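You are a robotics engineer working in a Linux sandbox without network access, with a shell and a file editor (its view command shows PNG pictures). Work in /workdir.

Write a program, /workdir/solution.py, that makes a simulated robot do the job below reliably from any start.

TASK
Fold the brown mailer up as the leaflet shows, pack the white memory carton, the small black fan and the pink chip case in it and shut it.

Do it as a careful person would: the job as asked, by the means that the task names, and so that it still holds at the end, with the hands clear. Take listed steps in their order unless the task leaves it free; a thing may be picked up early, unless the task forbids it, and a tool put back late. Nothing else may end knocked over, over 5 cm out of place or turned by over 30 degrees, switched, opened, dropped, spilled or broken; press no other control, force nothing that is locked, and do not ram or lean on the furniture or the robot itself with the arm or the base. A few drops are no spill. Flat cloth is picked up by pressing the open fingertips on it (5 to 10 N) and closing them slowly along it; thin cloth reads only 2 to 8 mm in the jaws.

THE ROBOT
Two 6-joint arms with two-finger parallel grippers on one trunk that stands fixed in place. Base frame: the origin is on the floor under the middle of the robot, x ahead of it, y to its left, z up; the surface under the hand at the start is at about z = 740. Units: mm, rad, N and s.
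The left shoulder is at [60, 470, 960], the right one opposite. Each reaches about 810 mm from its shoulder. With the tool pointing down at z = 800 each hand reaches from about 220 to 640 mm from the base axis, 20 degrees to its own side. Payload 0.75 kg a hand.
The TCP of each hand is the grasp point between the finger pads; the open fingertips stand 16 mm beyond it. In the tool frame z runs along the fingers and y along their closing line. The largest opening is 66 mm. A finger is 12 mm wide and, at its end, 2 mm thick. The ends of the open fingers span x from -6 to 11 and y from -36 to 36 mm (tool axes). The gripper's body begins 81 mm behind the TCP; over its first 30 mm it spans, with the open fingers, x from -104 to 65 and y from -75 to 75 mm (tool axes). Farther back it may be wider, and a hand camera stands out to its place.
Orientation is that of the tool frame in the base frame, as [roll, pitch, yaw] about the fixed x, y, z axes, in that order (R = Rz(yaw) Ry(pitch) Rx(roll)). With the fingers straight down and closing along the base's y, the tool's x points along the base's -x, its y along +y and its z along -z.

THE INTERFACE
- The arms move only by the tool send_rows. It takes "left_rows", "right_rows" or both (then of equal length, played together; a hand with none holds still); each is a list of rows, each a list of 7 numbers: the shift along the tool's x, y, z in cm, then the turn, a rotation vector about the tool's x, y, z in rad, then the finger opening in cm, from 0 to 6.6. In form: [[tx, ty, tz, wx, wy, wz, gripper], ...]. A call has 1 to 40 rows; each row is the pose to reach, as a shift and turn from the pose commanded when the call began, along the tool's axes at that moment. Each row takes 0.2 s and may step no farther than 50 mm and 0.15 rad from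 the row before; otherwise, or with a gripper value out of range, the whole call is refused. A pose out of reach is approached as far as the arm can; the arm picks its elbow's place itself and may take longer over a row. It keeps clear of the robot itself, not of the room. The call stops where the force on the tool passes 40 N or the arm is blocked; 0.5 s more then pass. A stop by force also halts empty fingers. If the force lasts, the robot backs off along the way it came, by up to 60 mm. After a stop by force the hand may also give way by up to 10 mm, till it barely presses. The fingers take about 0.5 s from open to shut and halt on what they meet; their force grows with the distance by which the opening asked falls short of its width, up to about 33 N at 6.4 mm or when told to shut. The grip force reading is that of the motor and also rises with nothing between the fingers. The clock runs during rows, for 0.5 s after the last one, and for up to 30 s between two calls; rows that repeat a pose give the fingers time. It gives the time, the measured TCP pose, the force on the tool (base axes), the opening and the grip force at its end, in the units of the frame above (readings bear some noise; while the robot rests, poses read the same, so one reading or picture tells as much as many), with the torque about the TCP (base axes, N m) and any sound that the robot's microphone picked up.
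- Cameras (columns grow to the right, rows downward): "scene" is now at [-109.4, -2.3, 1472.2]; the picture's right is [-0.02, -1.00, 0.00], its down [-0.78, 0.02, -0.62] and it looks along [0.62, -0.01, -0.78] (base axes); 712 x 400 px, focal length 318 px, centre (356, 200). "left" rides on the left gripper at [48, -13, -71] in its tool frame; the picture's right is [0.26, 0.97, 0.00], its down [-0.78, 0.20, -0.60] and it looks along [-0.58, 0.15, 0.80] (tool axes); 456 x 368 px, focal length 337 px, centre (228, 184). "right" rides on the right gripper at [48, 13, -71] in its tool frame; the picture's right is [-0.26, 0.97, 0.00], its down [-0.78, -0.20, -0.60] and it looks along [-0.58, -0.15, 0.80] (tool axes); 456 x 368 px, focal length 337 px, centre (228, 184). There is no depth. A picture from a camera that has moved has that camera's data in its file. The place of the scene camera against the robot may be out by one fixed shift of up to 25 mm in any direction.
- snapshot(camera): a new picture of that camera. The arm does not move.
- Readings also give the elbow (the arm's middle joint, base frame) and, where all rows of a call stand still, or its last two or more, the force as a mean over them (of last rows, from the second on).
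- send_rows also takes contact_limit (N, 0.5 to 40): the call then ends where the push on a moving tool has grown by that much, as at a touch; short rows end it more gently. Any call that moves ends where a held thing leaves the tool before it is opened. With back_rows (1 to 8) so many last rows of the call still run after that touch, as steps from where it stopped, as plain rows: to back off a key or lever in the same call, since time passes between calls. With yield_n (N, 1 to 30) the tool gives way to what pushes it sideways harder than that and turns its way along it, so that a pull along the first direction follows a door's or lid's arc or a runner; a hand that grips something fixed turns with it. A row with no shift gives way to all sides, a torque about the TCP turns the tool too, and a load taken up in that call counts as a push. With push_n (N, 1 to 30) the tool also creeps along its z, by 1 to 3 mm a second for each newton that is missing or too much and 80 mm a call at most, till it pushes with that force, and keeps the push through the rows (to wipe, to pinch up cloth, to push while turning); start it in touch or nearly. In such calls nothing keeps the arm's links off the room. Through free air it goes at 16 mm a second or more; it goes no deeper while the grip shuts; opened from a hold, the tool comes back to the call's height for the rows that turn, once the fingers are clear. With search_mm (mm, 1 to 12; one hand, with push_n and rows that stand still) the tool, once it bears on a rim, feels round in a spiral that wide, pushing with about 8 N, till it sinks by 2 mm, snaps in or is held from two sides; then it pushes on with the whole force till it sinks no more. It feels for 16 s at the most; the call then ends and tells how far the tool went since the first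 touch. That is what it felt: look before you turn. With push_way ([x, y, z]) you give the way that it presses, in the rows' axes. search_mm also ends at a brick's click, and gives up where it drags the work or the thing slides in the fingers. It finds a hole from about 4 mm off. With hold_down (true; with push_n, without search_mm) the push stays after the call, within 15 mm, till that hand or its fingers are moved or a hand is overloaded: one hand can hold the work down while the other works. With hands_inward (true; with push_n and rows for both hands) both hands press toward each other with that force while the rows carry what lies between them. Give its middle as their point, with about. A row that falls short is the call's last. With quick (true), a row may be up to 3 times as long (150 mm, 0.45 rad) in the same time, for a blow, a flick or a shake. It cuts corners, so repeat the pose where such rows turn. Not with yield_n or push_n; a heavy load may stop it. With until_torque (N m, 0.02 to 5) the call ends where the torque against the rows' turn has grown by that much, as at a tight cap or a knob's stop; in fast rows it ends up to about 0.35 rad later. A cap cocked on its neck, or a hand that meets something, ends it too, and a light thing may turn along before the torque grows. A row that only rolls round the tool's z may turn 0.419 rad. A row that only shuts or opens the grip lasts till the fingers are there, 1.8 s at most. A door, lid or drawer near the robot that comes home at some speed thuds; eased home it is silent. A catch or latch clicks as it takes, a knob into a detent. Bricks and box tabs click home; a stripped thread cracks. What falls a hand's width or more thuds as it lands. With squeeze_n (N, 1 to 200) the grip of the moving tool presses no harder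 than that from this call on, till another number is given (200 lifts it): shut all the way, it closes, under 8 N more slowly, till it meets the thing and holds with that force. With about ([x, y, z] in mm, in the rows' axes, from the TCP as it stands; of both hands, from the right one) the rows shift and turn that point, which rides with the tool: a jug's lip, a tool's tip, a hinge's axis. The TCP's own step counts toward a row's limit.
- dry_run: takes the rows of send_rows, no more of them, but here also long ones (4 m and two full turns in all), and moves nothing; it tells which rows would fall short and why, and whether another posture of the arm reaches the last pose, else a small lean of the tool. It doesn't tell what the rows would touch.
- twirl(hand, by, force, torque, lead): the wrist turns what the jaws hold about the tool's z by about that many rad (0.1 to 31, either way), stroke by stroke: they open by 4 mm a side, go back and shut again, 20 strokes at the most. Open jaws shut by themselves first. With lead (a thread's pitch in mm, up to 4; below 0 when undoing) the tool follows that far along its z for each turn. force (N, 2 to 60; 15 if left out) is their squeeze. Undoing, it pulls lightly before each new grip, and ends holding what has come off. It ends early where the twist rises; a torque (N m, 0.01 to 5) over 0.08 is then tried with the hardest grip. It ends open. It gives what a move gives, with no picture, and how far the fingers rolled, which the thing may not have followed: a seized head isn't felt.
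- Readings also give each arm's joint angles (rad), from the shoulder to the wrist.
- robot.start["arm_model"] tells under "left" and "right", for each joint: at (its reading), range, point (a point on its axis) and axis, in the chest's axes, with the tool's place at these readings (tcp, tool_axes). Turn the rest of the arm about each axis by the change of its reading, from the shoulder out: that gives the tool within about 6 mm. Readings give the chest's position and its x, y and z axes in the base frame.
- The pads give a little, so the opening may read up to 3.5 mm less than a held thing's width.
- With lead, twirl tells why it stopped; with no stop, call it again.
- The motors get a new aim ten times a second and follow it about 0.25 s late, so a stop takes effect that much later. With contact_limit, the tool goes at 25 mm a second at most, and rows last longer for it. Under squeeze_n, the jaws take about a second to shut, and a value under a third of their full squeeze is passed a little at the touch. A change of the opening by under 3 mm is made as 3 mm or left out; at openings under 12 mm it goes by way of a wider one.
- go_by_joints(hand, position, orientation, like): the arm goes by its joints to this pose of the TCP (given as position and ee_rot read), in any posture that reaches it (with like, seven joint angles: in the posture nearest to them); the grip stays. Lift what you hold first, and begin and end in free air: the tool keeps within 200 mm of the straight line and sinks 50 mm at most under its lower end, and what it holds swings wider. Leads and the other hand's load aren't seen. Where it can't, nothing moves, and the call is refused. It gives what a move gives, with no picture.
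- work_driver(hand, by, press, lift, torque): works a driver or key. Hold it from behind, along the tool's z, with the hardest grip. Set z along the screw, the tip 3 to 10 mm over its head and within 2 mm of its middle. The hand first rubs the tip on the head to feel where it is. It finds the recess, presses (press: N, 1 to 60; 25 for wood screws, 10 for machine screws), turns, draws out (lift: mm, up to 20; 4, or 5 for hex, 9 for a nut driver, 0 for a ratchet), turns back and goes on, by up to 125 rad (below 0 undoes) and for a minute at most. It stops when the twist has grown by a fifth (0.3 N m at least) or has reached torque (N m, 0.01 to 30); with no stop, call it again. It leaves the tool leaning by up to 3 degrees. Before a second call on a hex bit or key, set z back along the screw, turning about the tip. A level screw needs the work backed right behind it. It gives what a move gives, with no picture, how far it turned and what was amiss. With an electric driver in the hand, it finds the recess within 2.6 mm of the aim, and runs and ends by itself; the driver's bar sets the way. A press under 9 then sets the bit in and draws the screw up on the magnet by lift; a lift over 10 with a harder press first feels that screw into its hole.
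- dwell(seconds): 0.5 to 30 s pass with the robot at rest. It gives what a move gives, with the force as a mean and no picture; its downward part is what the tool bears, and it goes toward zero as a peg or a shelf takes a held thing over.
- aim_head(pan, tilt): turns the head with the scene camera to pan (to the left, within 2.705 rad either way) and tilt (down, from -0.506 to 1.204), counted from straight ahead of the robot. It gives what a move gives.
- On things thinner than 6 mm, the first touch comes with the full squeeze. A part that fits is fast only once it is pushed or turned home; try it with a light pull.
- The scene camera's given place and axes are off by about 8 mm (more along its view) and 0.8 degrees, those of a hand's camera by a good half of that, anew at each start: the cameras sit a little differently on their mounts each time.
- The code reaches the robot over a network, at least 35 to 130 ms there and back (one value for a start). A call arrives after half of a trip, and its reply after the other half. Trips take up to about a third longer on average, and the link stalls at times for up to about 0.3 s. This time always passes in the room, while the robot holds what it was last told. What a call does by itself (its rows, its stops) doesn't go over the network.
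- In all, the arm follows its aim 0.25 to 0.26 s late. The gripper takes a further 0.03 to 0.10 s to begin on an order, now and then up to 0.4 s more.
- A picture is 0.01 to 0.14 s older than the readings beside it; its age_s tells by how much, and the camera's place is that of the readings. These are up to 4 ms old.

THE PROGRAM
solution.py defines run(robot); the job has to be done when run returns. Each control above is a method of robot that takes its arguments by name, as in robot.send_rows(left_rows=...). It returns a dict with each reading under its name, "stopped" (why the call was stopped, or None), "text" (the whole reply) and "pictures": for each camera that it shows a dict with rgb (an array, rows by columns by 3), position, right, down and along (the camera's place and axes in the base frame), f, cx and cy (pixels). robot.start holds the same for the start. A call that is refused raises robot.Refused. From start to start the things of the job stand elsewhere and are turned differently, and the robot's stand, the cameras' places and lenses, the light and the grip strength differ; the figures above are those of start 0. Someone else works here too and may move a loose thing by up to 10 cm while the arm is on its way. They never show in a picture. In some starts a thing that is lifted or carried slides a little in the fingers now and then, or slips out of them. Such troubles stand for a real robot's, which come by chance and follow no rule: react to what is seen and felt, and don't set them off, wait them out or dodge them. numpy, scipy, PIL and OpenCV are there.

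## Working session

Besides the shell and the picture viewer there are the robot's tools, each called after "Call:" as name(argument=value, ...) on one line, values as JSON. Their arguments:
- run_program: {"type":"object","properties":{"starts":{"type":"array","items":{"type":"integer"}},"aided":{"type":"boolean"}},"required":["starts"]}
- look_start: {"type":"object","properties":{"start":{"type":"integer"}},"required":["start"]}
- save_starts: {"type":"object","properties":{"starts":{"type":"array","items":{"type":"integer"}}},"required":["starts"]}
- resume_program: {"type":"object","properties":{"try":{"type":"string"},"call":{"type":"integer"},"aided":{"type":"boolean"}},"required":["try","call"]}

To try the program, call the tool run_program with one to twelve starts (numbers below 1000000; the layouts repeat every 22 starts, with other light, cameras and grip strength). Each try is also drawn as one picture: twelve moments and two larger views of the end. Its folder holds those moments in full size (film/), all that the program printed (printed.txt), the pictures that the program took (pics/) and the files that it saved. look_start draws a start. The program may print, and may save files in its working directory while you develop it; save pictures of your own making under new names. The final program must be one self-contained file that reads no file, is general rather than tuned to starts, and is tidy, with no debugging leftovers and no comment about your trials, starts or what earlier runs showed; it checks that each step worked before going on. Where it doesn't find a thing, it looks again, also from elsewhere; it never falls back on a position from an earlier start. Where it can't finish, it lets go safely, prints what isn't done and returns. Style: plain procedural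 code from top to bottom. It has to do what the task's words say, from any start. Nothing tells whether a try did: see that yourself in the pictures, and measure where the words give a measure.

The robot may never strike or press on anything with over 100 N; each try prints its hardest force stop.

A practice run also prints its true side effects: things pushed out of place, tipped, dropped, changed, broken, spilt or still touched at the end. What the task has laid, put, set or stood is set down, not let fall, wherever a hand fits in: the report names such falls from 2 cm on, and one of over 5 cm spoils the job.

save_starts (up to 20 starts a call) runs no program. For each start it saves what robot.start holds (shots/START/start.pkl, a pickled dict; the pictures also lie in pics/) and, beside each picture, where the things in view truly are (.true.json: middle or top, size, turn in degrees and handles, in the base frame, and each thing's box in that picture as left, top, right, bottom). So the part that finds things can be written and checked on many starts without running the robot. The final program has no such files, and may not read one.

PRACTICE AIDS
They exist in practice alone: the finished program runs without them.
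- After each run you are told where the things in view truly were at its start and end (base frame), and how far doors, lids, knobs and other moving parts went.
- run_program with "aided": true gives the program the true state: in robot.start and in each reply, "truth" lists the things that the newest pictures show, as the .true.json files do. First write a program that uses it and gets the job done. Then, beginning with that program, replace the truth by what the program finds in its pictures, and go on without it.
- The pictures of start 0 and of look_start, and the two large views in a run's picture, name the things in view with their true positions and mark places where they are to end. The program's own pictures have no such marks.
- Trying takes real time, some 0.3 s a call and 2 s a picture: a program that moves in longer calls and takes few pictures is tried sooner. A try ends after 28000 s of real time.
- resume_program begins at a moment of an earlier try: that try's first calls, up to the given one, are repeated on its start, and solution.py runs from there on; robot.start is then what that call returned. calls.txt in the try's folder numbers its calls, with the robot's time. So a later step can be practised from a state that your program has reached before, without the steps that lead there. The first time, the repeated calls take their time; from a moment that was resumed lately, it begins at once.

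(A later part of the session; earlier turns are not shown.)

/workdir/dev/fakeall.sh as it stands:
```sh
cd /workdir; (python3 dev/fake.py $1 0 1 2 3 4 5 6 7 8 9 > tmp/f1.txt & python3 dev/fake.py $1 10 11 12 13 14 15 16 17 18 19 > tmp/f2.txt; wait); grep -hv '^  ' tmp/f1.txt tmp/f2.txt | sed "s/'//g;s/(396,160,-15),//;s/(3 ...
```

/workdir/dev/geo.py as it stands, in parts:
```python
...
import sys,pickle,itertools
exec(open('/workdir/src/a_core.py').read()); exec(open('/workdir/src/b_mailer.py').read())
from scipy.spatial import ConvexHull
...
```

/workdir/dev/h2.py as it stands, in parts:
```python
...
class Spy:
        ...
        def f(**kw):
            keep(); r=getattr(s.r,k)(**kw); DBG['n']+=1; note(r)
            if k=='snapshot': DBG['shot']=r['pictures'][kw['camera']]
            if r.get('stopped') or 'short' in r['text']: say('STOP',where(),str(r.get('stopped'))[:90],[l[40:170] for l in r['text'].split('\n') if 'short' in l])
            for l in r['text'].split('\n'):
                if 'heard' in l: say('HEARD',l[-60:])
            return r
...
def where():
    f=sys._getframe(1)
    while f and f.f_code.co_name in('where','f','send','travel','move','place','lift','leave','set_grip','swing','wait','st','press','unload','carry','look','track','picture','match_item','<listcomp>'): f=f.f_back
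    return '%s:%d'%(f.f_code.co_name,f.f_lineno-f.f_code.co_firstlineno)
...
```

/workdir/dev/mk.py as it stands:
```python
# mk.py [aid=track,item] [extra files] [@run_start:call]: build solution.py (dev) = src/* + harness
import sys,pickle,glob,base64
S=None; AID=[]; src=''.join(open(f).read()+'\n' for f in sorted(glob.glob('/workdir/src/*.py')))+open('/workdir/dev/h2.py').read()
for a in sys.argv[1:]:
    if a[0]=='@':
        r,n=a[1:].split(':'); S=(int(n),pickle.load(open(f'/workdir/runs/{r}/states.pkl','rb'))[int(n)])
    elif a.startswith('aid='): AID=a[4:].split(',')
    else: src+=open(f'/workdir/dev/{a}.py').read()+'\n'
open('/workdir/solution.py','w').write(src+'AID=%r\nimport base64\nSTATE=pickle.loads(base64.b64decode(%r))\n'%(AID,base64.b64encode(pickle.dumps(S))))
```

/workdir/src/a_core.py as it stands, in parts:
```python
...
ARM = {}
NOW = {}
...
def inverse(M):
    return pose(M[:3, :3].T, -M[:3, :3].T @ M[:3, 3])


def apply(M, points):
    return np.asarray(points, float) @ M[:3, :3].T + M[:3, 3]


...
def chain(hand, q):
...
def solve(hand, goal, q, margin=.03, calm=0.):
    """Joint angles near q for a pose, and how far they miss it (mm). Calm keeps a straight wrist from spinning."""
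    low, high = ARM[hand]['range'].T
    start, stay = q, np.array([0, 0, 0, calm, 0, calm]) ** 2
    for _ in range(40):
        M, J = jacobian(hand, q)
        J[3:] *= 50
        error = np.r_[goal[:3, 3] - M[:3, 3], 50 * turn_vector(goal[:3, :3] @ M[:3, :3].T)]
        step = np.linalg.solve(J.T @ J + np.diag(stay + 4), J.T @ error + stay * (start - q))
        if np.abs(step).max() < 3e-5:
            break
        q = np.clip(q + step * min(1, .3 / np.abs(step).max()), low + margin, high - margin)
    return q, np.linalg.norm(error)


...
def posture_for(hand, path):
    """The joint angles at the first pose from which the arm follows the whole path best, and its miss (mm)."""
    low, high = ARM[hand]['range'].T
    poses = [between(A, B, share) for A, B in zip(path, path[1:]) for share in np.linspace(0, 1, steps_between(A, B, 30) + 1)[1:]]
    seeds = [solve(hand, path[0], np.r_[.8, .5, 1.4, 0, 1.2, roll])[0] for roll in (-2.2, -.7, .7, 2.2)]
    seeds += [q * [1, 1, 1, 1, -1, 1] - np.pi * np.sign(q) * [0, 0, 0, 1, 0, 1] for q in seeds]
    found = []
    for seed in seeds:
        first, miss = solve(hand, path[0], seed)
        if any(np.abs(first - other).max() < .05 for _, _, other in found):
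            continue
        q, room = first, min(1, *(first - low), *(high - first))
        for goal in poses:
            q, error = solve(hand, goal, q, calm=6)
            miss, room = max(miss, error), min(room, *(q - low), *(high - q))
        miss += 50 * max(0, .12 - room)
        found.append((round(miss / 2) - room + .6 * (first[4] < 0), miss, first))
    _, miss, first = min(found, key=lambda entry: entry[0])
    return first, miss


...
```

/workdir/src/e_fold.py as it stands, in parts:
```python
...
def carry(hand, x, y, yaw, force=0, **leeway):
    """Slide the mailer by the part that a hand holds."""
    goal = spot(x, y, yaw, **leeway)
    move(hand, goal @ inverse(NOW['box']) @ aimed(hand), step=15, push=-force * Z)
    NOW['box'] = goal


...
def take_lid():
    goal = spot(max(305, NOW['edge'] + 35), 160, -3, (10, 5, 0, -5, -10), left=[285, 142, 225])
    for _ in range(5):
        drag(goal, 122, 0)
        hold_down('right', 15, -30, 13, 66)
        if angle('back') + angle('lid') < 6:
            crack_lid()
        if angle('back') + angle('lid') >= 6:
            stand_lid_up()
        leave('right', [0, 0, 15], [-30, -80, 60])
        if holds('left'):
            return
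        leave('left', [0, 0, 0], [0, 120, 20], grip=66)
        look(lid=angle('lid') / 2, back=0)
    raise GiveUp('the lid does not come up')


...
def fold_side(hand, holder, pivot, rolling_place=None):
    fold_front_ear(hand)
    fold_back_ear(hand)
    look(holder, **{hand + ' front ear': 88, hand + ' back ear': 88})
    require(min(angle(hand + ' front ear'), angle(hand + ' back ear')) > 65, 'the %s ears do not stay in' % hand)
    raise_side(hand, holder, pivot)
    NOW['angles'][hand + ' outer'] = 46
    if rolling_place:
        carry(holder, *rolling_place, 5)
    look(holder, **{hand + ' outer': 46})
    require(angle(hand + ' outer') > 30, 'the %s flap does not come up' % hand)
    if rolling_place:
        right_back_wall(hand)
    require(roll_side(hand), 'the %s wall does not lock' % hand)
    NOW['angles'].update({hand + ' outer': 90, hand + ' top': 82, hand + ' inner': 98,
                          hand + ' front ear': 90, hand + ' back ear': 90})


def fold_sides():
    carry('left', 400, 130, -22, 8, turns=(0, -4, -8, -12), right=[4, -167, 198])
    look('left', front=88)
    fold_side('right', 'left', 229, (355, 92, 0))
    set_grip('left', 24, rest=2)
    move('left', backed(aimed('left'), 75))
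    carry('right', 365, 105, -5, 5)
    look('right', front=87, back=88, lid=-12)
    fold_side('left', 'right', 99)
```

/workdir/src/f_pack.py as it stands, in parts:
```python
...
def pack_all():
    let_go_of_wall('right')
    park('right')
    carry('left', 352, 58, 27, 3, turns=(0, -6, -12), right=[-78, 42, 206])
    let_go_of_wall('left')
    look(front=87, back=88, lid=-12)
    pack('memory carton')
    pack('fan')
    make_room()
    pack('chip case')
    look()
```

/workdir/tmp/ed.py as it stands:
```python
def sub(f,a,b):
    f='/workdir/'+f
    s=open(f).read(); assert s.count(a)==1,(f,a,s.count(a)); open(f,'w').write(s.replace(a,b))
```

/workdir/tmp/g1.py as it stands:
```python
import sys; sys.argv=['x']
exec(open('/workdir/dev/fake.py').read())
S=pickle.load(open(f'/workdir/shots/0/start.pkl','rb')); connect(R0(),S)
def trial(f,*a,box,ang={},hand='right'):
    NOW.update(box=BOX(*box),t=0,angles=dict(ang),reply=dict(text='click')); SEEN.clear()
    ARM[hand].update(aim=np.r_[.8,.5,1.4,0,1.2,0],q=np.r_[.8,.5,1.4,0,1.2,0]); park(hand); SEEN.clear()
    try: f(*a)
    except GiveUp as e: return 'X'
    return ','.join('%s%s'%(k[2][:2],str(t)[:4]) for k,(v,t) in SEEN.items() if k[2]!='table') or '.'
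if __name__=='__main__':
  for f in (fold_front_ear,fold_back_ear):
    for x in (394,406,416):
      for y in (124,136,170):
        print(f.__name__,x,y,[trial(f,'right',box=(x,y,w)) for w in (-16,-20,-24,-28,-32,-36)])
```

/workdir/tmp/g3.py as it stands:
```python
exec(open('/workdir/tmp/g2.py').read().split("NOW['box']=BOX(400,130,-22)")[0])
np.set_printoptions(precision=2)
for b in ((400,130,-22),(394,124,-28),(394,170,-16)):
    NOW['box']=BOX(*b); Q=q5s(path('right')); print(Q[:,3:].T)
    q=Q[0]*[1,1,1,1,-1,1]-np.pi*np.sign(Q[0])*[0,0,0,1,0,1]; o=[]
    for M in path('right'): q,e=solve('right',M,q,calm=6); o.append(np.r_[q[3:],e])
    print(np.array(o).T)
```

```bash
cd /workdir; cat > tmp/p.py <<'E'
exec(open('tmp/ed.py').read())
sub('src/a_core.py','''        step = np.linalg.solve(J.T @ J + np.diag(stay + 4), J.T @ error + stay * (start - q))
''','''        stiff, pull = J.T @ J + np.diag(stay + 4), J.T @ error + stay * (start - q)
        step = np.linalg.solve(stiff, pull)
        stuck = np.where(step < 0, q <= low + margin, q >= high - margin)
        if stuck.any():
            step = np.linalg.solve(stiff + np.diag(1e12 * stuck), pull)
''')
sub('src/a_core.py',"found.append((round(miss / 2) - room + .6 * (first[4] < 0), miss, first))","found.append((max(miss, 2) / 2 - room + min(.6, max(0, -1.5 * first[4])), miss, first))")
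E
python3 tmp/p.py; python3 tmp/g1.py | grep back;  python3 tmp/g3.py | head -16
```

```text
fold_back_ear 394 124 ['.', '.', '.', 'liq4,pl13', 'liq4,pl3', 'pl12,pl-6']
fold_back_ear 394 136 ['.', '.', '.', 'liq6,pl14', 'liq4,pl3', 'pl12,pl-6']
fold_back_ear 394 170 ['ju0.73,liq4', '.', '.', 'ju0.41,liq6', 'pl4', 'pl13,pl-5']
fold_back_ear 406 124 ['.', '.', '.', 'ju0.37,liq6', 'liq4,pl10', 'pl1']
fold_back_ear 406 136 ['.', '.', '.', 'ju0.43,liq6', 'liq4,pl11', 'pl1']
fold_back_ear 406 170 ['liq6,ju0.43', 'ju0.39', '.', '.', 'pl12', 'pl2']
fold_back_ear 416 124 ['.', '.', '.', '.', 'liq4', 'pl7']
fold_back_ear 416 136 ['ju0.41', '.', '.', '.', 'liq4', 'pl7']
fold_back_ear 416 170 ['.', 'ju0.50', '.', '.', '.', 'pl8']
[[-0.77 -0.97 -1.1  -1.09 -0.99 -0.87 -0.77 -0.75 -0.74 -0.66 -0.59 -0.53 -0.48 -0.49 -0.5  -0.52 -0.52 -0.44 -0.45]
 [-0.24 -0.26 -0.2  -0.19 -0.18 -0.16 -0.13 -0.03  0.07  0.15  0.19  0.22  0.23  0.2   0.15  0.06 -0.03 -0.22 -0.13]
 [-0.6  -0.46 -0.29 -0.27 -0.35 -0.43 -0.49 -0.49 -0.49 -0.57 -0.65 -0.72 -0.77 -0.74 -0.73 -0.71 -0.72 -0.83 -0.8 ]]
[[ 2.37  2.17  2.04  2.05  2.15  2.27  2.37  2.4   2.41  2.48  2.55  2.61  2.66  2.65  2.64  2.62  2.63  2.7   2.69]
 [ 0.24  0.26  0.2   0.19  0.18  0.16  0.13  0.03 -0.07 -0.15 -0.19 -0.22 -0.23 -0.2  -0.15 -0.06  0.03  0.22  0.13]
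 [ 2.54  2.68  2.85  2.87  2.8   2.71  2.65  2.65  2.65  2.58  2.5   2.42  2.37  2.4   2.42  2.44  2.42  2.31  2.34]
 [ 0.    1.49  1.76  0.05  1.12  1.43  1.39  1.    0.1   1.05  0.83  0.58  0.45  0.19  0.18  0.72  0.9   0.84  0.3 ]]
[[-3.02 -3.02 -3.02 -3.02 -3.02 -3.   -2.92 -2.74 -2.51 -2.2  -1.79 -1.39 -1.09 -0.98 -0.97 -1.08 -1.22 -1.34 -1.47]
 [ 0.23  0.18  0.11  0.15  0.19  0.19  0.18  0.12  0.09  0.11  0.16  0.21  0.24  0.25  0.21  0.16  0.11  0.04  0.09]
 [ 1.84  1.76  1.78  1.8   1.84  1.84  1.79  1.61  1.38  1.06  0.66  0.25 -0.05 -0.14 -0.14 -0.03  0.11  0.22  0.38]]
[[ 0.03 -0.25 -0.35 -0.33 -0.21 -0.05  0.1   0.3   0.5   0.77  1.17  1.62  1.88  1.91  1.92  1.88  1.76  1.51  1.37]
 [-0.23 -0.23 -0.16 -0.17 -0.19 -0.18 -0.17 -0.11 -0.08 -0.08 -0.14 -0.2  -0.22 -0.23 -0.2  -0.16 -0.12 -0.08 -0.11]
 [-1.22 -1.04 -0.92 -0.92 -1.   -1.12 -1.24 -1.43 -1.64 -1.91 -2.31 -2.76 -3.02 -3.02 -3.02 -2.98 -2.87 -2.62 -2.46]
 [ 0.75  2.03  1.36  0.12  1.05  1.42  1.53  3.29  5.47  7.14  6.82  5.46  3.99  2.83  1.62  0.6   2.46  7.08  3.22]]
[[-1.31 -1.51 -1.71 -1.74 -1.66 -1.59 -1.54 -1.58 -1.62 -1.62 -1.5  -1.06 -0.48 -0.27 -0.16 -0.07  0.01 -0.36 -0.59]
 [-0.25 -0.28 -0.26 -0.23 -0.2  -0.17 -0.14 -0.07 -0.03  0.    0.04  0.13  0.27  0.26  0.22  0.13  0.06 -0.19 -0.14]
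```

```bash
cd /workdir; cat > tmp/g4.py <<'E'
__name__='x'
exec(open('/workdir/tmp/g1.py').read())
_s=send; W=[]
def send(c,**o):
    for h,P in c.items():
        q=ARM[h]['q']
        for M in P:
            q=solve(h,M,q)[0]; w=chain(h,q)[1][4]; W.append((np.linalg.norm(w-ARM[h]['points'][1]),h,apply(inverse(NOW['box']),w),q[1]))
    return _s(c,**o)
def worst(f,*a,**k):
    hand=k.get('hand','right'); W.clear(); r=trial(f,*a,**k); w=[x for x in W if x[1]==hand][-len(W)*2//3:]; b=max(w,key=lambda x:x[0]); print(f.__name__,k['box'],r,round(b[0]),b[2],'q2max %.2f'%max(x[3] for x in w))
for b in ((355,92,0),(355,110,0),(355,132,-8),(355,132,-14)): worst(roll_side,'right',box=b); worst(right_back_wall,'right',box=b)
for b in ((305,160,-3),(305,130,-3),(311,114,-6),(305,120,7),(295,120,2)): worst(stand_lid_up,box=b,hand='left',ang=dict(lid=12)); worst(crack_lid,box=b,hand='left')
for b in ((365,105,-5),(365,80,-5)): worst(roll_side,'left',box=b,hand='left')
E
python3 tmp/g4.py
```

```text
roll_side (355, 92, 0) . 564 [ -3.1 -81.1 265.8] q2max 0.96
right_back_wall (355, 92, 0) . 528 [-48.7 -95.1 233.7] q2max 0.85
roll_side (355, 110, 0) . 580 [ -3.1 -81.1 265.8] q2max 1.03
right_back_wall (355, 110, 0) . 544 [-48.7 -95.1 233.7] q2max 0.90
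roll_side (355, 132, -8) . 595 [ -3.1 -81.1 265.8] q2max 1.12
right_back_wall (355, 132, -8) . 570 [-81.8 -95.1 341.7] q2max 0.99
roll_side (355, 132, -14) . 592 [ -3.1 -81.1 265.8] q2max 1.11
right_back_wall (355, 132, -14) . 576 [-81.8 -95.1 341.7] q2max 1.01
stand_lid_up (305, 160, -3) . 567 [279.5 134.9 279.7] q2max 1.01
crack_lid (305, 160, -3) . 561 [276.9 138.1 235.3] q2max 0.96
stand_lid_up (305, 130, -3) . 578 [279.5 134.9 279.7] q2max 1.07
crack_lid (305, 130, -3) . 572 [276.9 138.1 235.3] q2max 1.01
stand_lid_up (311, 114, -6) liq2 601 [279.3 134.9 279.7] q2max 1.19
crack_lid (311, 114, -6) . 595 [276.9 138.1 235.3] q2max 1.16
stand_lid_up (305, 120, 7) . 541 [279.5 134.9 279.6] q2max 0.91
crack_lid (305, 120, 7) . 534 [276.9 138.1 235.3] q2max 0.86
stand_lid_up (295, 120, 2) . 553 [279.5 134.9 279.6] q2max 0.95
crack_lid (295, 120, 2) . 546 [276.9 138.1 235.3] q2max 0.90
roll_side (365, 105, -5) . 422 [ -3.   87.1 291.7] q2max 0.54
roll_side (365, 80, -5) . 439 [ -3.   81.1 265.7] q2max 0.58
```

```bash
cd /workdir; cat > tmp/p.py <<'E'
exec(open('tmp/ed.py').read())
sub('src/e_fold.py',"left=[285, 142, 225])","left=[294, 135, 280])")
sub('src/e_fold.py',"carry(holder, *rolling_place, 5)","carry(holder, *rolling_place, 5, right=[-3, -81, 266])")
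sub('src/e_fold.py',"turns=(0, -4, -8, -12), right=[4, -167, 198]","turns=(0, -3), right=[4, -167, 198]")
sub('src/e_fold.py',"carry('left', 400, 130, -22, 8,","carry('left', 402, 130, -22, 8,")
sub('src/f_pack.py',"carry('left', 352, 58, 27,","carry('left', 357, 56, 27,")
sub('dev/fakeall.sh',"s/(400,130,-22),//","s/(402,130,-22),//")
sub('dev/fakeall.sh',"s/(352,58,27),//","s/(357,56,27),//")
E
python3 tmp/p.py; bash dev/fakeall.sh -r
```

```text
0 t 725 [240,(305,184,-3),(396,184,-15),(368,184,-8),(415,180,-23),(402,178,-22),(357,64,27),(m,13,0),(f,23,0),(c,8,0)]
1 t 679 [243,(m,8,0),(f,18,2),(c,8,0)]
2 t 725 [276,(311,176,-3),(406,160,-15),(m,8,0),(f,18,0),(c,8,0)]
3 t 701 [240,(m,8,0),(f,13,0),(c,8,0)]
4 t 718 [246,(m,8,0),(f,13,1),(c,8,0)]
5 t 698 [243,(m,13,0),(f,13,0),(c,13,0)]
6 t 700 [246,(m,8,0),(f,18,2),(c,8,0)]
7 t 684 [240,(415,148,-23),(m,13,0),(f,13,0),(c,13,0)]
8 t 703 [240,(m,8,0),(f,13,0),(c,23,0)]
9 t 685 [243,(305,176,-3),(396,208,-25),(368,224,-8),(415,172,-33),(402,194,-25),(345,116,0),(365,113,-5),(347,80,27),(m,13,0),(f,23,0),(c,8,0),(360,109,-5),(408,132,0)]
10 t 699 [243,(m,8,0),(f,18,0),(c,8,0)]
11 t 678 [240,(m,8,0),(f,18,2),(c,8,0)]
12 t 694 [240,(305,112,2),(396,128,-15),(405,124,-23),(402,122,-22),(m,8,0),(f,18,0),(c,8,0)]
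13 t 682 [243,(402,138,-22),(m,8,0),(f,13,0),(c,8,0)]
14 t 702 [285,(320,160,2),(415,160,-15),(m,8,0),(f,13,1),(c,8,0)]
15 t 698 [240,(m,13,0),(f,13,0),(c,13,0)]
16 t 706 [243,(305,208,-3),(396,224,-15),(368,224,-8),(415,172,-33),(392,186,-25),(355,108,0),(347,72,27),(m,13,0),(f,23,2),(c,8,0),(360,93,-5)]
17 t 704 [243,(m,13,0),(f,13,0),(c,13,0)]
18 t 717 [246,(396,176,-15),(368,176,-8),(415,140,-28),(402,130,-25),(m,8,0),(f,13,0),(c,8,0)]
19 t 703 [243,(295,136,-3),(415,124,-23),(m,8,0),(f,18,0),(c,8,0)]
crease_front<fold_walls<do_job right plate 2:  6 11
crease_front<fold_walls<do_job right table 1:  29
drag<drag<take_lid right table 2:  28 19
fold_back_ear<fold_side<fold_sides left table 20:  29 29 29 29 29 29 29
fold_back_ear<fold_side<fold_sides right jump 2:  0.38 0.56
fold_back_ear<fold_side<fold_sides right limit 1:  q6
fold_back_ear<fold_side<fold_sides right miss 1:  2
fold_back_ear<fold_side<fold_sides right table 20:  24 27 26 27 27 26 27
fold_front_ear<fold_side<fold_sides right plate 3:  14 14 14
pack<pack_all<do_job right plate 4:  13 -2 5 13
press<hold_down<crease_front right table 2:  20 19
press<hold_down<drag right table 2:  28 19
press<hold_down<raise_back right table 2:  19 19
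press<hold_down<take_lid right table 1:  28
set_grip<pack<pack_all right plate 4:  13 -2 5 13
take_front<fold_walls<do_job left jump 19:  0.50 0.58 0.58 0.51 0.60 0.60 0.58
take_front<fold_walls<do_job left plate 4:  13 12 14 12
```

```bash
cd /workdir; python3 dev/mk.py aid=track,item; python3 -c "import ast;ast.parse(open('solution.py').read())"
```

```text
(no output)
```

Call:
run_program(starts=[14,0,3,9,12,6], aided=true)

```text
start 14: the program ran to its end; ended at 1033 s after 550 calls; force stops 0; side effects: none; picture: runs/068_start14/film.png
truly, at the start (base frame, mm): brown mailer middle [400.0, 173.0, 741.0], turned -88.0 degrees; white memory carton middle [505.0, -231.0, 756.0], turned -85.0 degrees; brown mailer inside top [404.0, 173.0, 743.0], turned -88.0 degrees; small black fan middle [420.0, -239.0, 756.0], turned -81.0 degrees; pink chip case middle [587.0, -223.0, 756.0], turned -90.0 degrees; brown mailer right front ear middle [316.0, 49.0, 741.0], turned to -0.0 degrees (shut 90.0, open 0.0); brown mailer front wall middle [310.0, 170.0, 741.0], turned to -0.0 degrees (shut 90.0, open 0.0); brown mailer right outer wall middle [405.0, 43.0, 741.0], turned to -0.0 degrees (shut 90.0, open 0.0); brown mailer right wall top middle [406.0, 8.0, 741.0], turned to 0.0 degrees (shut 90.0, open 0.0); brown mailer right inner wall middle [408.0, -26.0, 741.0], turned to 0.0 degrees (shut 90.0, open 0.0); brown mailer right back ear middle [494.0, 55.0, 741.0], turned to 0.0 degrees (shut 90.0, open 0.0); brown mailer back wall middle [491.0, 176.0, 741.0], turned to -0.0 degrees (shut 90.0, open 0.0); brown mailer left front ear middle [307.0, 291.0, 741.0], turned to -0.0 degrees (shut 90.0, open 0.0); order board middle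 [505.0, -231.0, 744.0], turned -85.0 degrees; brown mailer left outer wall middle [396.0, 303.0, 741.0], turned to -0.0 degrees (shut 90.0, open 0.0); brown mailer right lid wing middle [584.0, 69.0, 741.0], turned to 0.0 degrees (shut 90.0, open 0.0)
truly, at the end (base frame, mm): brown mailer middle [387.0, 105.0, 741.0], turned -91.0 degrees; brown mailer left wall top middle [388.0, 200.0, 805.0], turned to 82.3 degrees (shut 90.0, open 0.0); brown mailer right wall top middle [385.0, 9.0, 805.0], turned to 82.6 degrees (shut 90.0, open 0.0); brown mailer left lid wing middle [386.0, 189.0, 790.0], turned to 97.3 degrees (shut 90.0, open 0.0); brown mailer right lid wing middle [383.0, 21.0, 790.0], turned to 98.5 degrees (shut 90.0, open 0.0); brown mailer left outer wall middle [388.0, 203.0, 773.0], turned to 89.6 degrees (shut 90.0, open 0.0); brown mailer right outer wall middle [385.0, 6.0, 773.0], turned to 89.6 degrees (shut 90.0, open 0.0); brown mailer left inner wall middle [388.0, 196.0, 774.0], turned to 97.0 degrees (shut 90.0, open 0.0); brown mailer lid middle [388.0, 105.0, 813.0], turned to 81.1 degrees (shut 90.0, open 0.0); brown mailer tuck flap middle [331.0, 106.0, 793.0], turned to 97.0 degrees (shut 90.0, open 0.0); order board middle [505.0, -231.0, 744.0], turned -85.0 degrees; brown mailer front wall middle [327.0, 106.0, 773.0], turned to 89.4 degrees (shut 90.0, open 0.0); brown mailer back wall middle [445.0, 104.0, 773.0], turned to 90.4 degrees (shut 90.0, open 0.0)
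truly, parts that move: brown mailer right front ear turns from 90 (shut) to 0 (open) degrees: -0 at the start, -1 to 147.9 on the way, 89.5 at the end; brown mailer front wall turns from 90 (shut) to 0 (open) degrees: -0 at the start, -0 to 102 on the way, 89.4 at the end; brown mailer right outer wall turns from 90 (shut) to 0 (open) degrees: -0 at the start, -2.3 to 90.4 on the way, 89.6 at the end; brown mailer right wall top turns from 90 (shut) to 0 (open) degrees: 0 at the start, -0.2 to 98.1 on the way, 82.6 at the end; brown mailer right inner wall turns from 90 (shut) to 0 (open) degrees: 0 at the start, 0 to 110 on the way, 96.7 at the end; brown mailer right back ear turns from 90 (shut) to 0 (open) degrees: 0 at the start, -76 to 152.9 on the way, 89.5 at the end; brown mailer back wall turns from 90 (shut) to 0 (open) degrees: -0 at the start, -0 to 161.7 on the way, 90.4 at the end; brown mailer left front ear turns from 90 (shut) to 0 (open) degrees: -0 at the start, -0 to 168.7 on the way, 89.6 at the end
GIVEUP the lid is not shut

start 0: the program ran to its end; ended at 962 s after 493 calls; force stops 0; side effects: none; picture: runs/068_start0/film.png
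truly, at the start (base frame, mm): brown mailer middle [340.0, 214.0, 741.0], turned -112.0 degrees; white memory carton middle [370.0, -131.0, 756.0], turned -86.0 degrees; brown mailer inside top [343.0, 213.0, 743.0], turned -112.0 degrees; small black fan middle [285.0, -136.0, 756.0], turned -82.0 degrees; pink chip case middle [451.0, -126.0, 756.0], turned -91.0 degrees; brown mailer back wall middle [423.0, 180.0, 741.0], turned to -0.0 degrees (shut 90.0, open 0.0); order board middle [370.0, -131.0, 744.0], turned -86.0 degrees; brown mailer right inner wall middle [264.0, 30.0, 741.0], turned to 0.0 degrees (shut 90.0, open 0.0); brown mailer front wall middle [256.0, 248.0, 741.0], turned to 0.0 degrees (shut 90.0, open 0.0); brown mailer right wall top middle [277.0, 62.0, 741.0], turned to 0.0 degrees (shut 90.0, open 0.0); brown mailer left outer wall middle [389.0, 335.0, 741.0], turned to -0.0 degrees (shut 90.0, open 0.0); brown mailer right outer wall middle [290.0, 94.0, 741.0], turned to -0.0 degrees (shut 90.0, open 0.0); brown mailer left back ear middle [468.0, 293.0, 741.0], turned to 0.0 degrees (shut 90.0, open 0.0); brown mailer right back ear middle [376.0, 69.0, 741.0], turned to 0.0 degrees (shut 90.0, open 0.0); brown mailer left front ear middle [303.0, 360.0, 741.0], turned to -0.0 degrees (shut 90.0, open 0.0); brown mailer lid middle [506.0, 147.0, 741.0], turned to -0.0 degrees (shut 90.0, open 0.0)
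truly, at the end (base frame, mm): brown mailer middle [397.0, 107.0, 741.0], turned -91.0 degrees; white memory carton middle [402.0, 120.0, 751.0], turned 172.0 degrees; brown mailer right wall top middle [395.0, 12.0, 805.0], turned to 82.7 degrees (shut 90.0, open 0.0); brown mailer left wall top middle [399.0, 202.0, 805.0], turned to 81.8 degrees (shut 90.0, open 0.0); order board middle [370.0, -131.0, 744.0], turned -86.0 degrees; brown mailer right lid wing middle [394.0, 23.0, 790.0], turned to 96.6 degrees (shut 90.0, open 0.0); brown mailer left lid wing middle [397.0, 190.0, 790.0], turned to 98.8 degrees (shut 90.0, open 0.0); brown mailer right outer wall middle [395.0, 8.0, 773.0], turned to 89.6 degrees (shut 90.0, open 0.0); brown mailer left outer wall middle [399.0, 205.0, 773.0], turned to 89.6 degrees (shut 90.0, open 0.0); brown mailer left inner wall middle [399.0, 198.0, 774.0], turned to 97.4 degrees (shut 90.0, open 0.0); brown mailer lid middle [400.0, 107.0, 813.0], turned to 82.4 degrees (shut 90.0, open 0.0); brown mailer tuck flap middle [342.0, 108.0, 793.0], turned to 95.7 degrees (shut 90.0, open 0.0); brown mailer front wall middle [338.0, 108.0, 773.0], turned to 89.6 degrees (shut 90.0, open 0.0); brown mailer back wall middle [456.0, 106.0, 773.0], turned to 89.3 degrees (shut 90.0, open 0.0); blue t-shirt middle [651.0, 508.0, 784.0], its own corners (two of the hem, then the upper outer ends) [[558.0, 500.0, 743.0], [662.0, 526.0, 742.0], [571.0, 383.0, 752.0], [583.0, 567.0, 741.0]], the middle of its top edge [761.0, 477.0, 744.0], 12% lying open; red thumb nut middle [528.0, -492.0, 850.0], turned -90.0 degrees
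truly, parts that move: brown mailer back wall turns from 90 (shut) to 0 (open) degrees: -0 at the start, -0 to 161.7 on the way, 89.3 at the end; brown mailer right inner wall turns from 90 (shut) to 0 (open) degrees: 0 at the start, 0 to 110.1 on the way, 96.6 at the end; brown mailer front wall turns from 90 (shut) to 0 (open) degrees: 0 at the start, 0 to 101.5 on the way, 89.6 at the end; brown mailer right wall top turns from 90 (shut) to 0 (open) degrees: 0 at the start, -0.1 to 98.8 on the way, 82.7 at the end; brown mailer left outer wall turns from 90 (shut) to 0 (open) degrees: -0 at the start, -0.1 to 90.5 on the way, 89.6 at the end; brown mailer right outer wall turns from 90 (shut) to 0 (open) degrees: -0 at the start, -3.4 to 90.4 on the way, 89.6 at the end; brown mailer left back ear turns from 90 (shut) to 0 (open) degrees: 0 at the start, -76.1 to 158.5 on the way, 89.5 at the end; brown mailer right back ear turns from 90 (shut) to 0 (open) degrees: 0 at the start, -76.1 to 148.3 on the way, 89.8 at the end
GIVEUP the lid is not shut

start 3: the program ran to its end; ended at 560 s after 282 calls; force stops 3, the hardest at 45 N; side effects: mailer front is still touched; picture: runs/068_start3/film.png
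truly, at the start (base frame, mm): brown mailer middle [407.0, 193.0, 741.0], turned -90.0 degrees; white memory carton middle [469.0, -188.0, 756.0], turned -84.0 degrees; brown mailer inside top [411.0, 193.0, 743.0], turned -90.0 degrees; small black fan middle [385.0, -197.0, 756.0], turned -80.0 degrees; pink chip case middle [551.0, -179.0, 756.0], turned -89.0 degrees; brown mailer front wall middle [317.0, 193.0, 741.0], turned to 0.0 degrees (shut 90.0, open 0.0); brown mailer right outer wall middle [408.0, 63.0, 741.0], turned to -0.0 degrees (shut 90.0, open 0.0); brown mailer right front ear middle [318.0, 72.0, 741.0], turned to -0.0 degrees (shut 90.0, open 0.0); brown mailer back wall middle [498.0, 194.0, 741.0], turned to -0.0 degrees (shut 90.0, open 0.0); brown mailer right wall top middle [408.0, 29.0, 741.0], turned to 0.0 degrees (shut 90.0, open 0.0); brown mailer left front ear middle [318.0, 314.0, 741.0], turned to -0.0 degrees (shut 90.0, open 0.0); brown mailer left outer wall middle [407.0, 323.0, 741.0], turned to -0.0 degrees (shut 90.0, open 0.0); brown mailer right back ear middle [497.0, 73.0, 741.0], turned to 0.0 degrees (shut 90.0, open 0.0); brown mailer right inner wall middle [408.0, -6.0, 741.0], turned to 0.0 degrees (shut 90.0, open 0.0); order board middle [469.0, -188.0, 744.0], turned -84.0 degrees; brown mailer left back ear middle [496.0, 315.0, 741.0], turned to 0.0 degrees (shut 90.0, open 0.0)
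truly, at the end (base frame, mm): brown mailer middle [362.0, 96.0, 741.0], turned -89.0 degrees; white memory carton middle [471.0, -198.0, 756.0], turned -79.0 degrees; brown mailer inside top [366.0, 96.0, 743.0], turned -89.0 degrees; small black fan middle [388.0, -214.0, 756.0], turned -75.0 degrees; pink chip case middle [552.0, -183.0, 756.0], turned -84.0 degrees; brown mailer front wall middle [301.0, 95.0, 773.0], turned to 86.0 degrees (shut 90.0, open 0.0); brown mailer left front ear middle [299.0, 217.0, 772.0], turned to -0.0 degrees (shut 90.0, open 0.0); brown mailer left outer wall middle [360.0, 226.0, 742.0], turned to 0.4 degrees (shut 90.0, open 0.0); brown mailer left wall top middle [359.0, 261.0, 742.0], turned to 1.2 degrees (shut 90.0, open 0.0); brown mailer back wall middle [431.0, 98.0, 772.0], turned to 71.4 degrees (shut 90.0, open 0.0); brown mailer left back ear middle [429.0, 219.0, 770.0], turned to -0.9 degrees (shut 90.0, open 0.0); brown mailer left inner wall middle [359.0, 295.0, 744.0], turned to 1.2 degrees (shut 90.0, open 0.0); brown mailer right front ear middle [328.0, -6.0, 773.0], turned to 74.8 degrees (shut 90.0, open 0.0); brown mailer left lid wing middle [468.0, 209.0, 852.0], turned to -0.4 degrees (shut 90.0, open 0.0); brown mailer lid middle [469.0, 98.0, 851.0], turned to -10.8 degrees (shut 90.0, open 0.0); brown mailer right back ear middle [407.0, 3.0, 778.0], turned to 91.8 degrees (shut 90.0, open 0.0)
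truly, parts that move: brown mailer front wall turns from 90 (shut) to 0 (open) degrees: 0 at the start, 0 to 95.9 on the way, 86 at the end; brown mailer right outer wall turns from 90 (shut) to 0 (open) degrees: -0 at the start, -0.2 to 15.5 on the way, 4.5 at the end; brown mailer right front ear turns from 90 (shut) to 0 (open) degrees: -0 at the start, -0 to 147.1 on the way, 74.8 at the end; brown mailer back wall turns from 90 (shut) to 0 (open) degrees: -0 at the start, -0 to 139.3 on the way, 71.4 at the end; brown mailer right wall top turns from 90 (shut) to 0 (open) degrees: 0 at the start, -1.6 to 34.3 on the way, 34.2 at the end; brown mailer left front ear turns from 90 (shut) to 0 (open) degrees: -0 at the start, -0 to -0 on the way, -0 at the end; brown mailer left outer wall turns from 90 (shut) to 0 (open) degrees: -0 at the start, -1.6 to 2.2 on the way, 0.4 at the end; brown mailer right back ear turns from 90 (shut) to 0 (open) degrees: 0 at the start, -6.9 to 154.9 on the way, 91.8 at the end
GIVEUP the right flap does not come up

start 9: the program ran to its end; ended at 421 s after 217 calls; force stops 1, the hardest at 40 N; side effects: none; picture: runs/068_start9/film.png
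truly, at the start (base frame, mm): brown mailer middle [295.0, 278.0, 741.0], turned -87.0 degrees; white memory carton middle [445.0, -147.0, 756.0], turned 27.0 degrees; brown mailer inside top [299.0, 278.0, 743.0], turned -87.0 degrees; small black fan middle [483.0, -223.0, 756.0], turned 31.0 degrees; pink chip case middle [408.0, -74.0, 756.0], turned 22.0 degrees; order board middle [445.0, -147.0, 744.0], turned 27.0 degrees; brown mailer right inner wall middle [304.0, 79.0, 741.0], turned to 0.0 degrees (shut 90.0, open 0.0); brown mailer back wall middle [386.0, 282.0, 741.0], turned to -0.0 degrees (shut 90.0, open 0.0); brown mailer right back ear middle [390.0, 161.0, 741.0], turned to 0.0 degrees (shut 90.0, open 0.0); brown mailer right outer wall middle [301.0, 148.0, 741.0], turned to -0.0 degrees (shut 90.0, open 0.0); brown mailer right wall top middle [303.0, 113.0, 741.0], turned to 0.0 degrees (shut 90.0, open 0.0); brown mailer lid middle [475.0, 286.0, 741.0], turned to -0.0 degrees (shut 90.0, open 0.0); brown mailer right lid wing middle [480.0, 175.0, 741.0], turned to 0.0 degrees (shut 90.0, open 0.0); brown mailer front wall middle [205.0, 274.0, 741.0], turned to 0.0 degrees (shut 90.0, open 0.0); brown mailer right front ear middle [212.0, 153.0, 741.0], turned to -0.0 degrees (shut 90.0, open 0.0); brown mailer left back ear middle [379.0, 403.0, 741.0], turned to 0.0 degrees (shut 90.0, open 0.0)
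truly, at the end (base frame, mm): brown mailer middle [300.0, 210.0, 741.0], turned -90.0 degrees; white memory carton middle [445.0, -147.0, 756.0], turned 27.0 degrees; brown mailer inside top [304.0, 210.0, 743.0], turned -90.0 degrees; small black fan middle [483.0, -223.0, 756.0], turned 31.0 degrees; pink chip case middle [408.0, -74.0, 756.0], turned 22.0 degrees; brown mailer right inner wall middle [301.0, 11.0, 742.0], turned to -0.1 degrees (shut 90.0, open 0.0); brown mailer right wall top middle [300.0, 45.0, 742.0], turned to 0.2 degrees (shut 90.0, open 0.0); brown mailer left inner wall middle [299.0, 409.0, 742.0], turned to -0.0 degrees (shut 90.0, open 0.0); brown mailer left wall top middle [299.0, 375.0, 742.0], turned to 0.3 degrees (shut 90.0, open 0.0); brown mailer right front ear middle [211.0, 88.0, 742.0], turned to 0.0 degrees (shut 90.0, open 0.0); brown mailer right outer wall middle [300.0, 80.0, 742.0], turned to 0.0 degrees (shut 90.0, open 0.0); brown mailer left front ear middle [210.0, 330.0, 742.0], turned to 0.0 degrees (shut 90.0, open 0.0); brown mailer left outer wall middle [299.0, 340.0, 742.0], turned to 0.2 degrees (shut 90.0, open 0.0); brown mailer right back ear middle [389.0, 89.0, 742.0], turned to 0.1 degrees (shut 90.0, open 0.0); brown mailer left back ear middle [388.0, 331.0, 742.0], turned to 0.2 degrees (shut 90.0, open 0.0); order board middle [445.0, -147.0, 744.0], turned 27.0 degrees
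truly, parts that move: brown mailer right inner wall turns from 90 (shut) to 0 (open) degrees: 0 at the start, -0.1 to 0 on the way, -0.1 at the end; brown mailer back wall turns from 90 (shut) to 0 (open) degrees: -0 at the start, -0.1 to 1.2 on the way, -0 at the end; brown mailer right back ear turns from 90 (shut) to 0 (open) degrees: 0 at the start, 0 to 0.1 on the way, 0.1 at the end; brown mailer right outer wall turns from 90 (shut) to 0 (open) degrees: -0 at the start, -0 to 0.8 on the way, 0 at the end; brown mailer right wall top turns from 90 (shut) to 0 (open) degrees: 0 at the start, 0 to 0.4 on the way, 0.2 at the end; brown mailer lid turns from 90 (shut) to 0 (open) degrees: -0 at the start, -0 to 0.9 on the way, 0 at the end; brown mailer right lid wing turns from 90 (shut) to 0 (open) degrees: 0 at the start, 0 to 0.1 on the way, 0.1 at the end; brown mailer front wall turns from 90 (shut) to 0 (open) degrees: 0 at the start, 0 to 0.2 on the way, 0.2 at the end
GIVEUP the lid does not come up

start 12: the program ran to its end; ended at 907 s after 480 calls; force stops 0; side effects: staff tee was pushed out of place; picture: runs/068_start12/film.png
truly, at the start (base frame, mm): brown mailer middle [299.0, 90.0, 742.0], turned -69.0 degrees; white memory carton middle [403.0, -336.0, 756.0], turned 160.0 degrees; brown mailer inside top [303.0, 92.0, 743.0], turned -69.0 degrees; small black fan middle [432.0, -256.0, 756.0], turned 164.0 degrees; pink chip case middle [376.0, -414.0, 756.0], turned 155.0 degrees; brown mailer right outer wall middle [346.0, -31.0, 742.0], turned to -0.0 degrees (shut 90.0, open 0.0); brown mailer back wall middle [384.0, 123.0, 742.0], turned to 0.2 degrees (shut 90.0, open 0.0); brown mailer right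 back ear middle [426.0, 10.0, 742.0], turned to -0.0 degrees (shut 90.0, open 0.0); brown mailer right wall top middle [359.0, -63.0, 742.0], turned to 0.0 degrees (shut 90.0, open 0.0); brown mailer front wall middle [215.0, 57.0, 742.0], turned to 0.0 degrees (shut 90.0, open 0.0); brown mailer right front ear middle [260.0, -55.0, 742.0], turned to 0.0 degrees (shut 90.0, open 0.0); brown mailer right inner wall middle [372.0, -95.0, 742.0], turned to 0.0 degrees (shut 90.0, open 0.0); brown mailer right lid wing middle [507.0, 53.0, 742.0], turned to -0.0 degrees (shut 90.0, open 0.0); brown mailer lid middle [466.0, 155.0, 742.0], turned to 0.3 degrees (shut 90.0, open 0.0); order board middle [403.0, -336.0, 744.0], turned 160.0 degrees; brown mailer left back ear middle [338.0, 235.0, 742.0], turned to -0.0 degrees (shut 90.0, open 0.0)
truly, at the end (base frame, mm): brown mailer middle [409.0, 103.0, 741.0], turned -90.0 degrees; white memory carton middle [414.0, 117.0, 751.0], turned 178.0 degrees; brown mailer right wall top middle [409.0, 7.0, 805.0], turned to 82.5 degrees (shut 90.0, open 0.0); brown mailer left wall top middle [409.0, 198.0, 805.0], turned to 80.9 degrees (shut 90.0, open 0.0); brown mailer right lid wing middle [407.0, 18.0, 790.0], turned to 95.8 degrees (shut 90.0, open 0.0); brown mailer left lid wing middle [407.0, 186.0, 790.0], turned to 98.0 degrees (shut 90.0, open 0.0); brown mailer right outer wall middle [409.0, 4.0, 773.0], turned to 89.6 degrees (shut 90.0, open 0.0); brown mailer left outer wall middle [409.0, 201.0, 773.0], turned to 89.6 degrees (shut 90.0, open 0.0); brown mailer left inner wall middle [409.0, 194.0, 775.0], turned to 98.4 degrees (shut 90.0, open 0.0); brown mailer lid middle [411.0, 103.0, 813.0],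 turned to 81.6 degrees (shut 90.0, open 0.0); brown mailer tuck flap middle [353.0, 103.0, 793.0], turned to 96.5 degrees (shut 90.0, open 0.0); blue t-shirt middle [569.0, 299.0, 773.0], its own corners (two of the hem, then the upper outer ends) [[507.0, 351.0, 741.0], [603.0, 358.0, 742.0], [526.0, 33.0, 747.0], [533.0, 417.0, 741.0]], the middle of its top edge [653.0, 244.0, 746.0], 15% lying open; brown mailer front wall middle [349.0, 103.0, 773.0], turned to 89.5 degrees (shut 90.0, open 0.0); order board middle [403.0, -336.0, 744.0], turned 160.0 degrees; brown mailer back wall middle [468.0, 102.0, 773.0], turned to 90.1 degrees (shut 90.0, open 0.0); mailer leaflet middle [730.0, -38.0, 873.0], turned -83.0 degrees
truly, parts that move: brown mailer right outer wall turns from 90 (shut) to 0 (open) degrees: -0 at the start, -0.6 to 90.5 on the way, 89.6 at the end; brown mailer back wall turns from 90 (shut) to 0 (open) degrees: 0.2 at the start, 0 to 161 on the way, 90.1 at the end; brown mailer right back ear turns from 90 (shut) to 0 (open) degrees: -0 at the start, -73.9 to 156.3 on the way, 89.8 at the end; brown mailer right wall top turns from 90 (shut) to 0 (open) degrees: 0 at the start, -0.2 to 98.8 on the way, 82.5 at the end; brown mailer front wall turns from 90 (shut) to 0 (open) degrees: 0 at the start, 0 to 101.5 on the way, 89.5 at the end; brown mailer right front ear turns from 90 (shut) to 0 (open) degrees: 0 at the start, -1.2 to 153.3 on the way, 89.5 at the end; brown mailer right inner wall turns from 90 (shut) to 0 (open) degrees: 0 at the start, 0 to 109.7 on the way, 96.8 at the end; brown mailer right lid wing turns from 90 (shut) to 0 (open) degrees: -0 at the start, -9.7 to 160.5 on the way, 95.8 at the end
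GIVEUP the lid is not shut

start 6: the program ran to its end; ended at 965 s after 512 calls; force stops 0; side effects: none; picture: runs/068_start6/film.png
truly, at the start (base frame, mm): brown mailer middle [341.0, 49.0, 741.0], turned -77.0 degrees; white memory carton middle [401.0, -261.0, 756.0], turned -85.0 degrees; brown mailer inside top [345.0, 50.0, 743.0], turned -77.0 degrees; small black fan middle [316.0, -269.0, 756.0], turned -81.0 degrees; pink chip case middle [482.0, -254.0, 756.0], turned -90.0 degrees; brown mailer front wall middle [253.0, 29.0, 741.0], turned to 0.0 degrees (shut 90.0, open 0.0); brown mailer left front ear middle [227.0, 148.0, 741.0], turned to -0.0 degrees (shut 90.0, open 0.0); brown mailer left outer wall middle [312.0, 176.0, 741.0], turned to -0.0 degrees (shut 90.0, open 0.0); brown mailer right front ear middle [280.0, -89.0, 741.0], turned to -0.0 degrees (shut 90.0, open 0.0); order board middle [401.0, -261.0, 744.0], turned -85.0 degrees; brown mailer back wall middle [429.0, 69.0, 741.0], turned to -0.0 degrees (shut 90.0, open 0.0); brown mailer right outer wall middle [369.0, -78.0, 741.0], turned to -0.0 degrees (shut 90.0, open 0.0); brown mailer left wall top middle [305.0, 210.0, 741.0], turned to 0.0 degrees (shut 90.0, open 0.0); brown mailer left back ear middle [401.0, 187.0, 741.0], turned to 0.0 degrees (shut 90.0, open 0.0); brown mailer right wall top middle [377.0, -112.0, 741.0], turned to 0.0 degrees (shut 90.0, open 0.0); brown mailer left inner wall middle [297.0, 243.0, 741.0], turned to 0.0 degrees (shut 90.0, open 0.0)
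truly, at the end (base frame, mm): brown mailer middle [403.0, 107.0, 741.0], turned -92.0 degrees; white memory carton middle [413.0, 121.0, 751.0], turned 174.0 degrees; brown mailer right wall top middle [399.0, 12.0, 805.0], turned to 82.3 degrees (shut 90.0, open 0.0); brown mailer left wall top middle [407.0, 203.0, 805.0], turned to 80.9 degrees (shut 90.0, open 0.0); brown mailer right lid wing middle [397.0, 24.0, 790.0], turned to 98.8 degrees (shut 90.0, open 0.0); brown mailer left lid wing middle [404.0, 192.0, 790.0], turned to 96.8 degrees (shut 90.0, open 0.0); brown mailer right outer wall middle [399.0, 9.0, 773.0], turned to 89.6 degrees (shut 90.0, open 0.0); brown mailer left outer wall middle [407.0, 206.0, 773.0], turned to 89.6 degrees (shut 90.0, open 0.0); brown mailer left inner wall middle [407.0, 199.0, 775.0], turned to 98.4 degrees (shut 90.0, open 0.0); order board middle [401.0, -261.0, 744.0], turned -85.0 degrees; brown mailer lid middle [405.0, 107.0, 813.0], turned to 81.2 degrees (shut 90.0, open 0.0); brown mailer tuck flap middle [348.0, 110.0, 793.0], turned to 96.9 degrees (shut 90.0, open 0.0); brown mailer front wall middle [344.0, 110.0, 773.0], turned to 89.3 degrees (shut 90.0, open 0.0); brown mailer back wall middle [462.0, 105.0, 773.0], turned to 90.4 degrees (shut 90.0, open 0.0); blue t-shirt middle [702.0, 358.0, 784.0], its own corners (two of the hem, then the upper outer ends) [[608.0, 350.0, 743.0], [712.0, 376.0, 742.0], [621.0, 233.0, 752.0], [634.0, 417.0, 741.0]], the middle of its top edge [811.0, 326.0, 744.0], 12% lying open
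truly, parts that move: brown mailer front wall turns from 90 (shut) to 0 (open) degrees: 0 at the start, 0 to 99.7 on the way, 89.3 at the end; brown mailer left front ear turns from 90 (shut) to 0 (open) degrees: -0 at the start, -0 to 172 on the way, 89.6 at the end; brown mailer left outer wall turns from 90 (shut) to 0 (open) degrees: -0 at the start, -0.9 to 90.5 on the way, 89.6 at the end; brown mailer right front ear turns from 90 (shut) to 0 (open) degrees: -0 at the start, -1.1 to 145.3 on the way, 89.5 at the end; brown mailer back wall turns from 90 (shut) to 0 (open) degrees: -0 at the start, -0 to 161.8 on the way, 90.4 at the end; brown mailer right outer wall turns from 90 (shut) to 0 (open) degrees: -0 at the start, -1.7 to 90.4 on the way, 89.6 at the end; brown mailer left wall top turns from 90 (shut) to 0 (open) degrees: 0 at the start, -0.2 to 99.1 on the way, 80.9 at the end; brown mailer left back ear turns from 90 (shut) to 0 (open) degrees: 0 at the start, -76.4 to 158 on the way, 89.5 at the end
GIVEUP the lid is not shut
```

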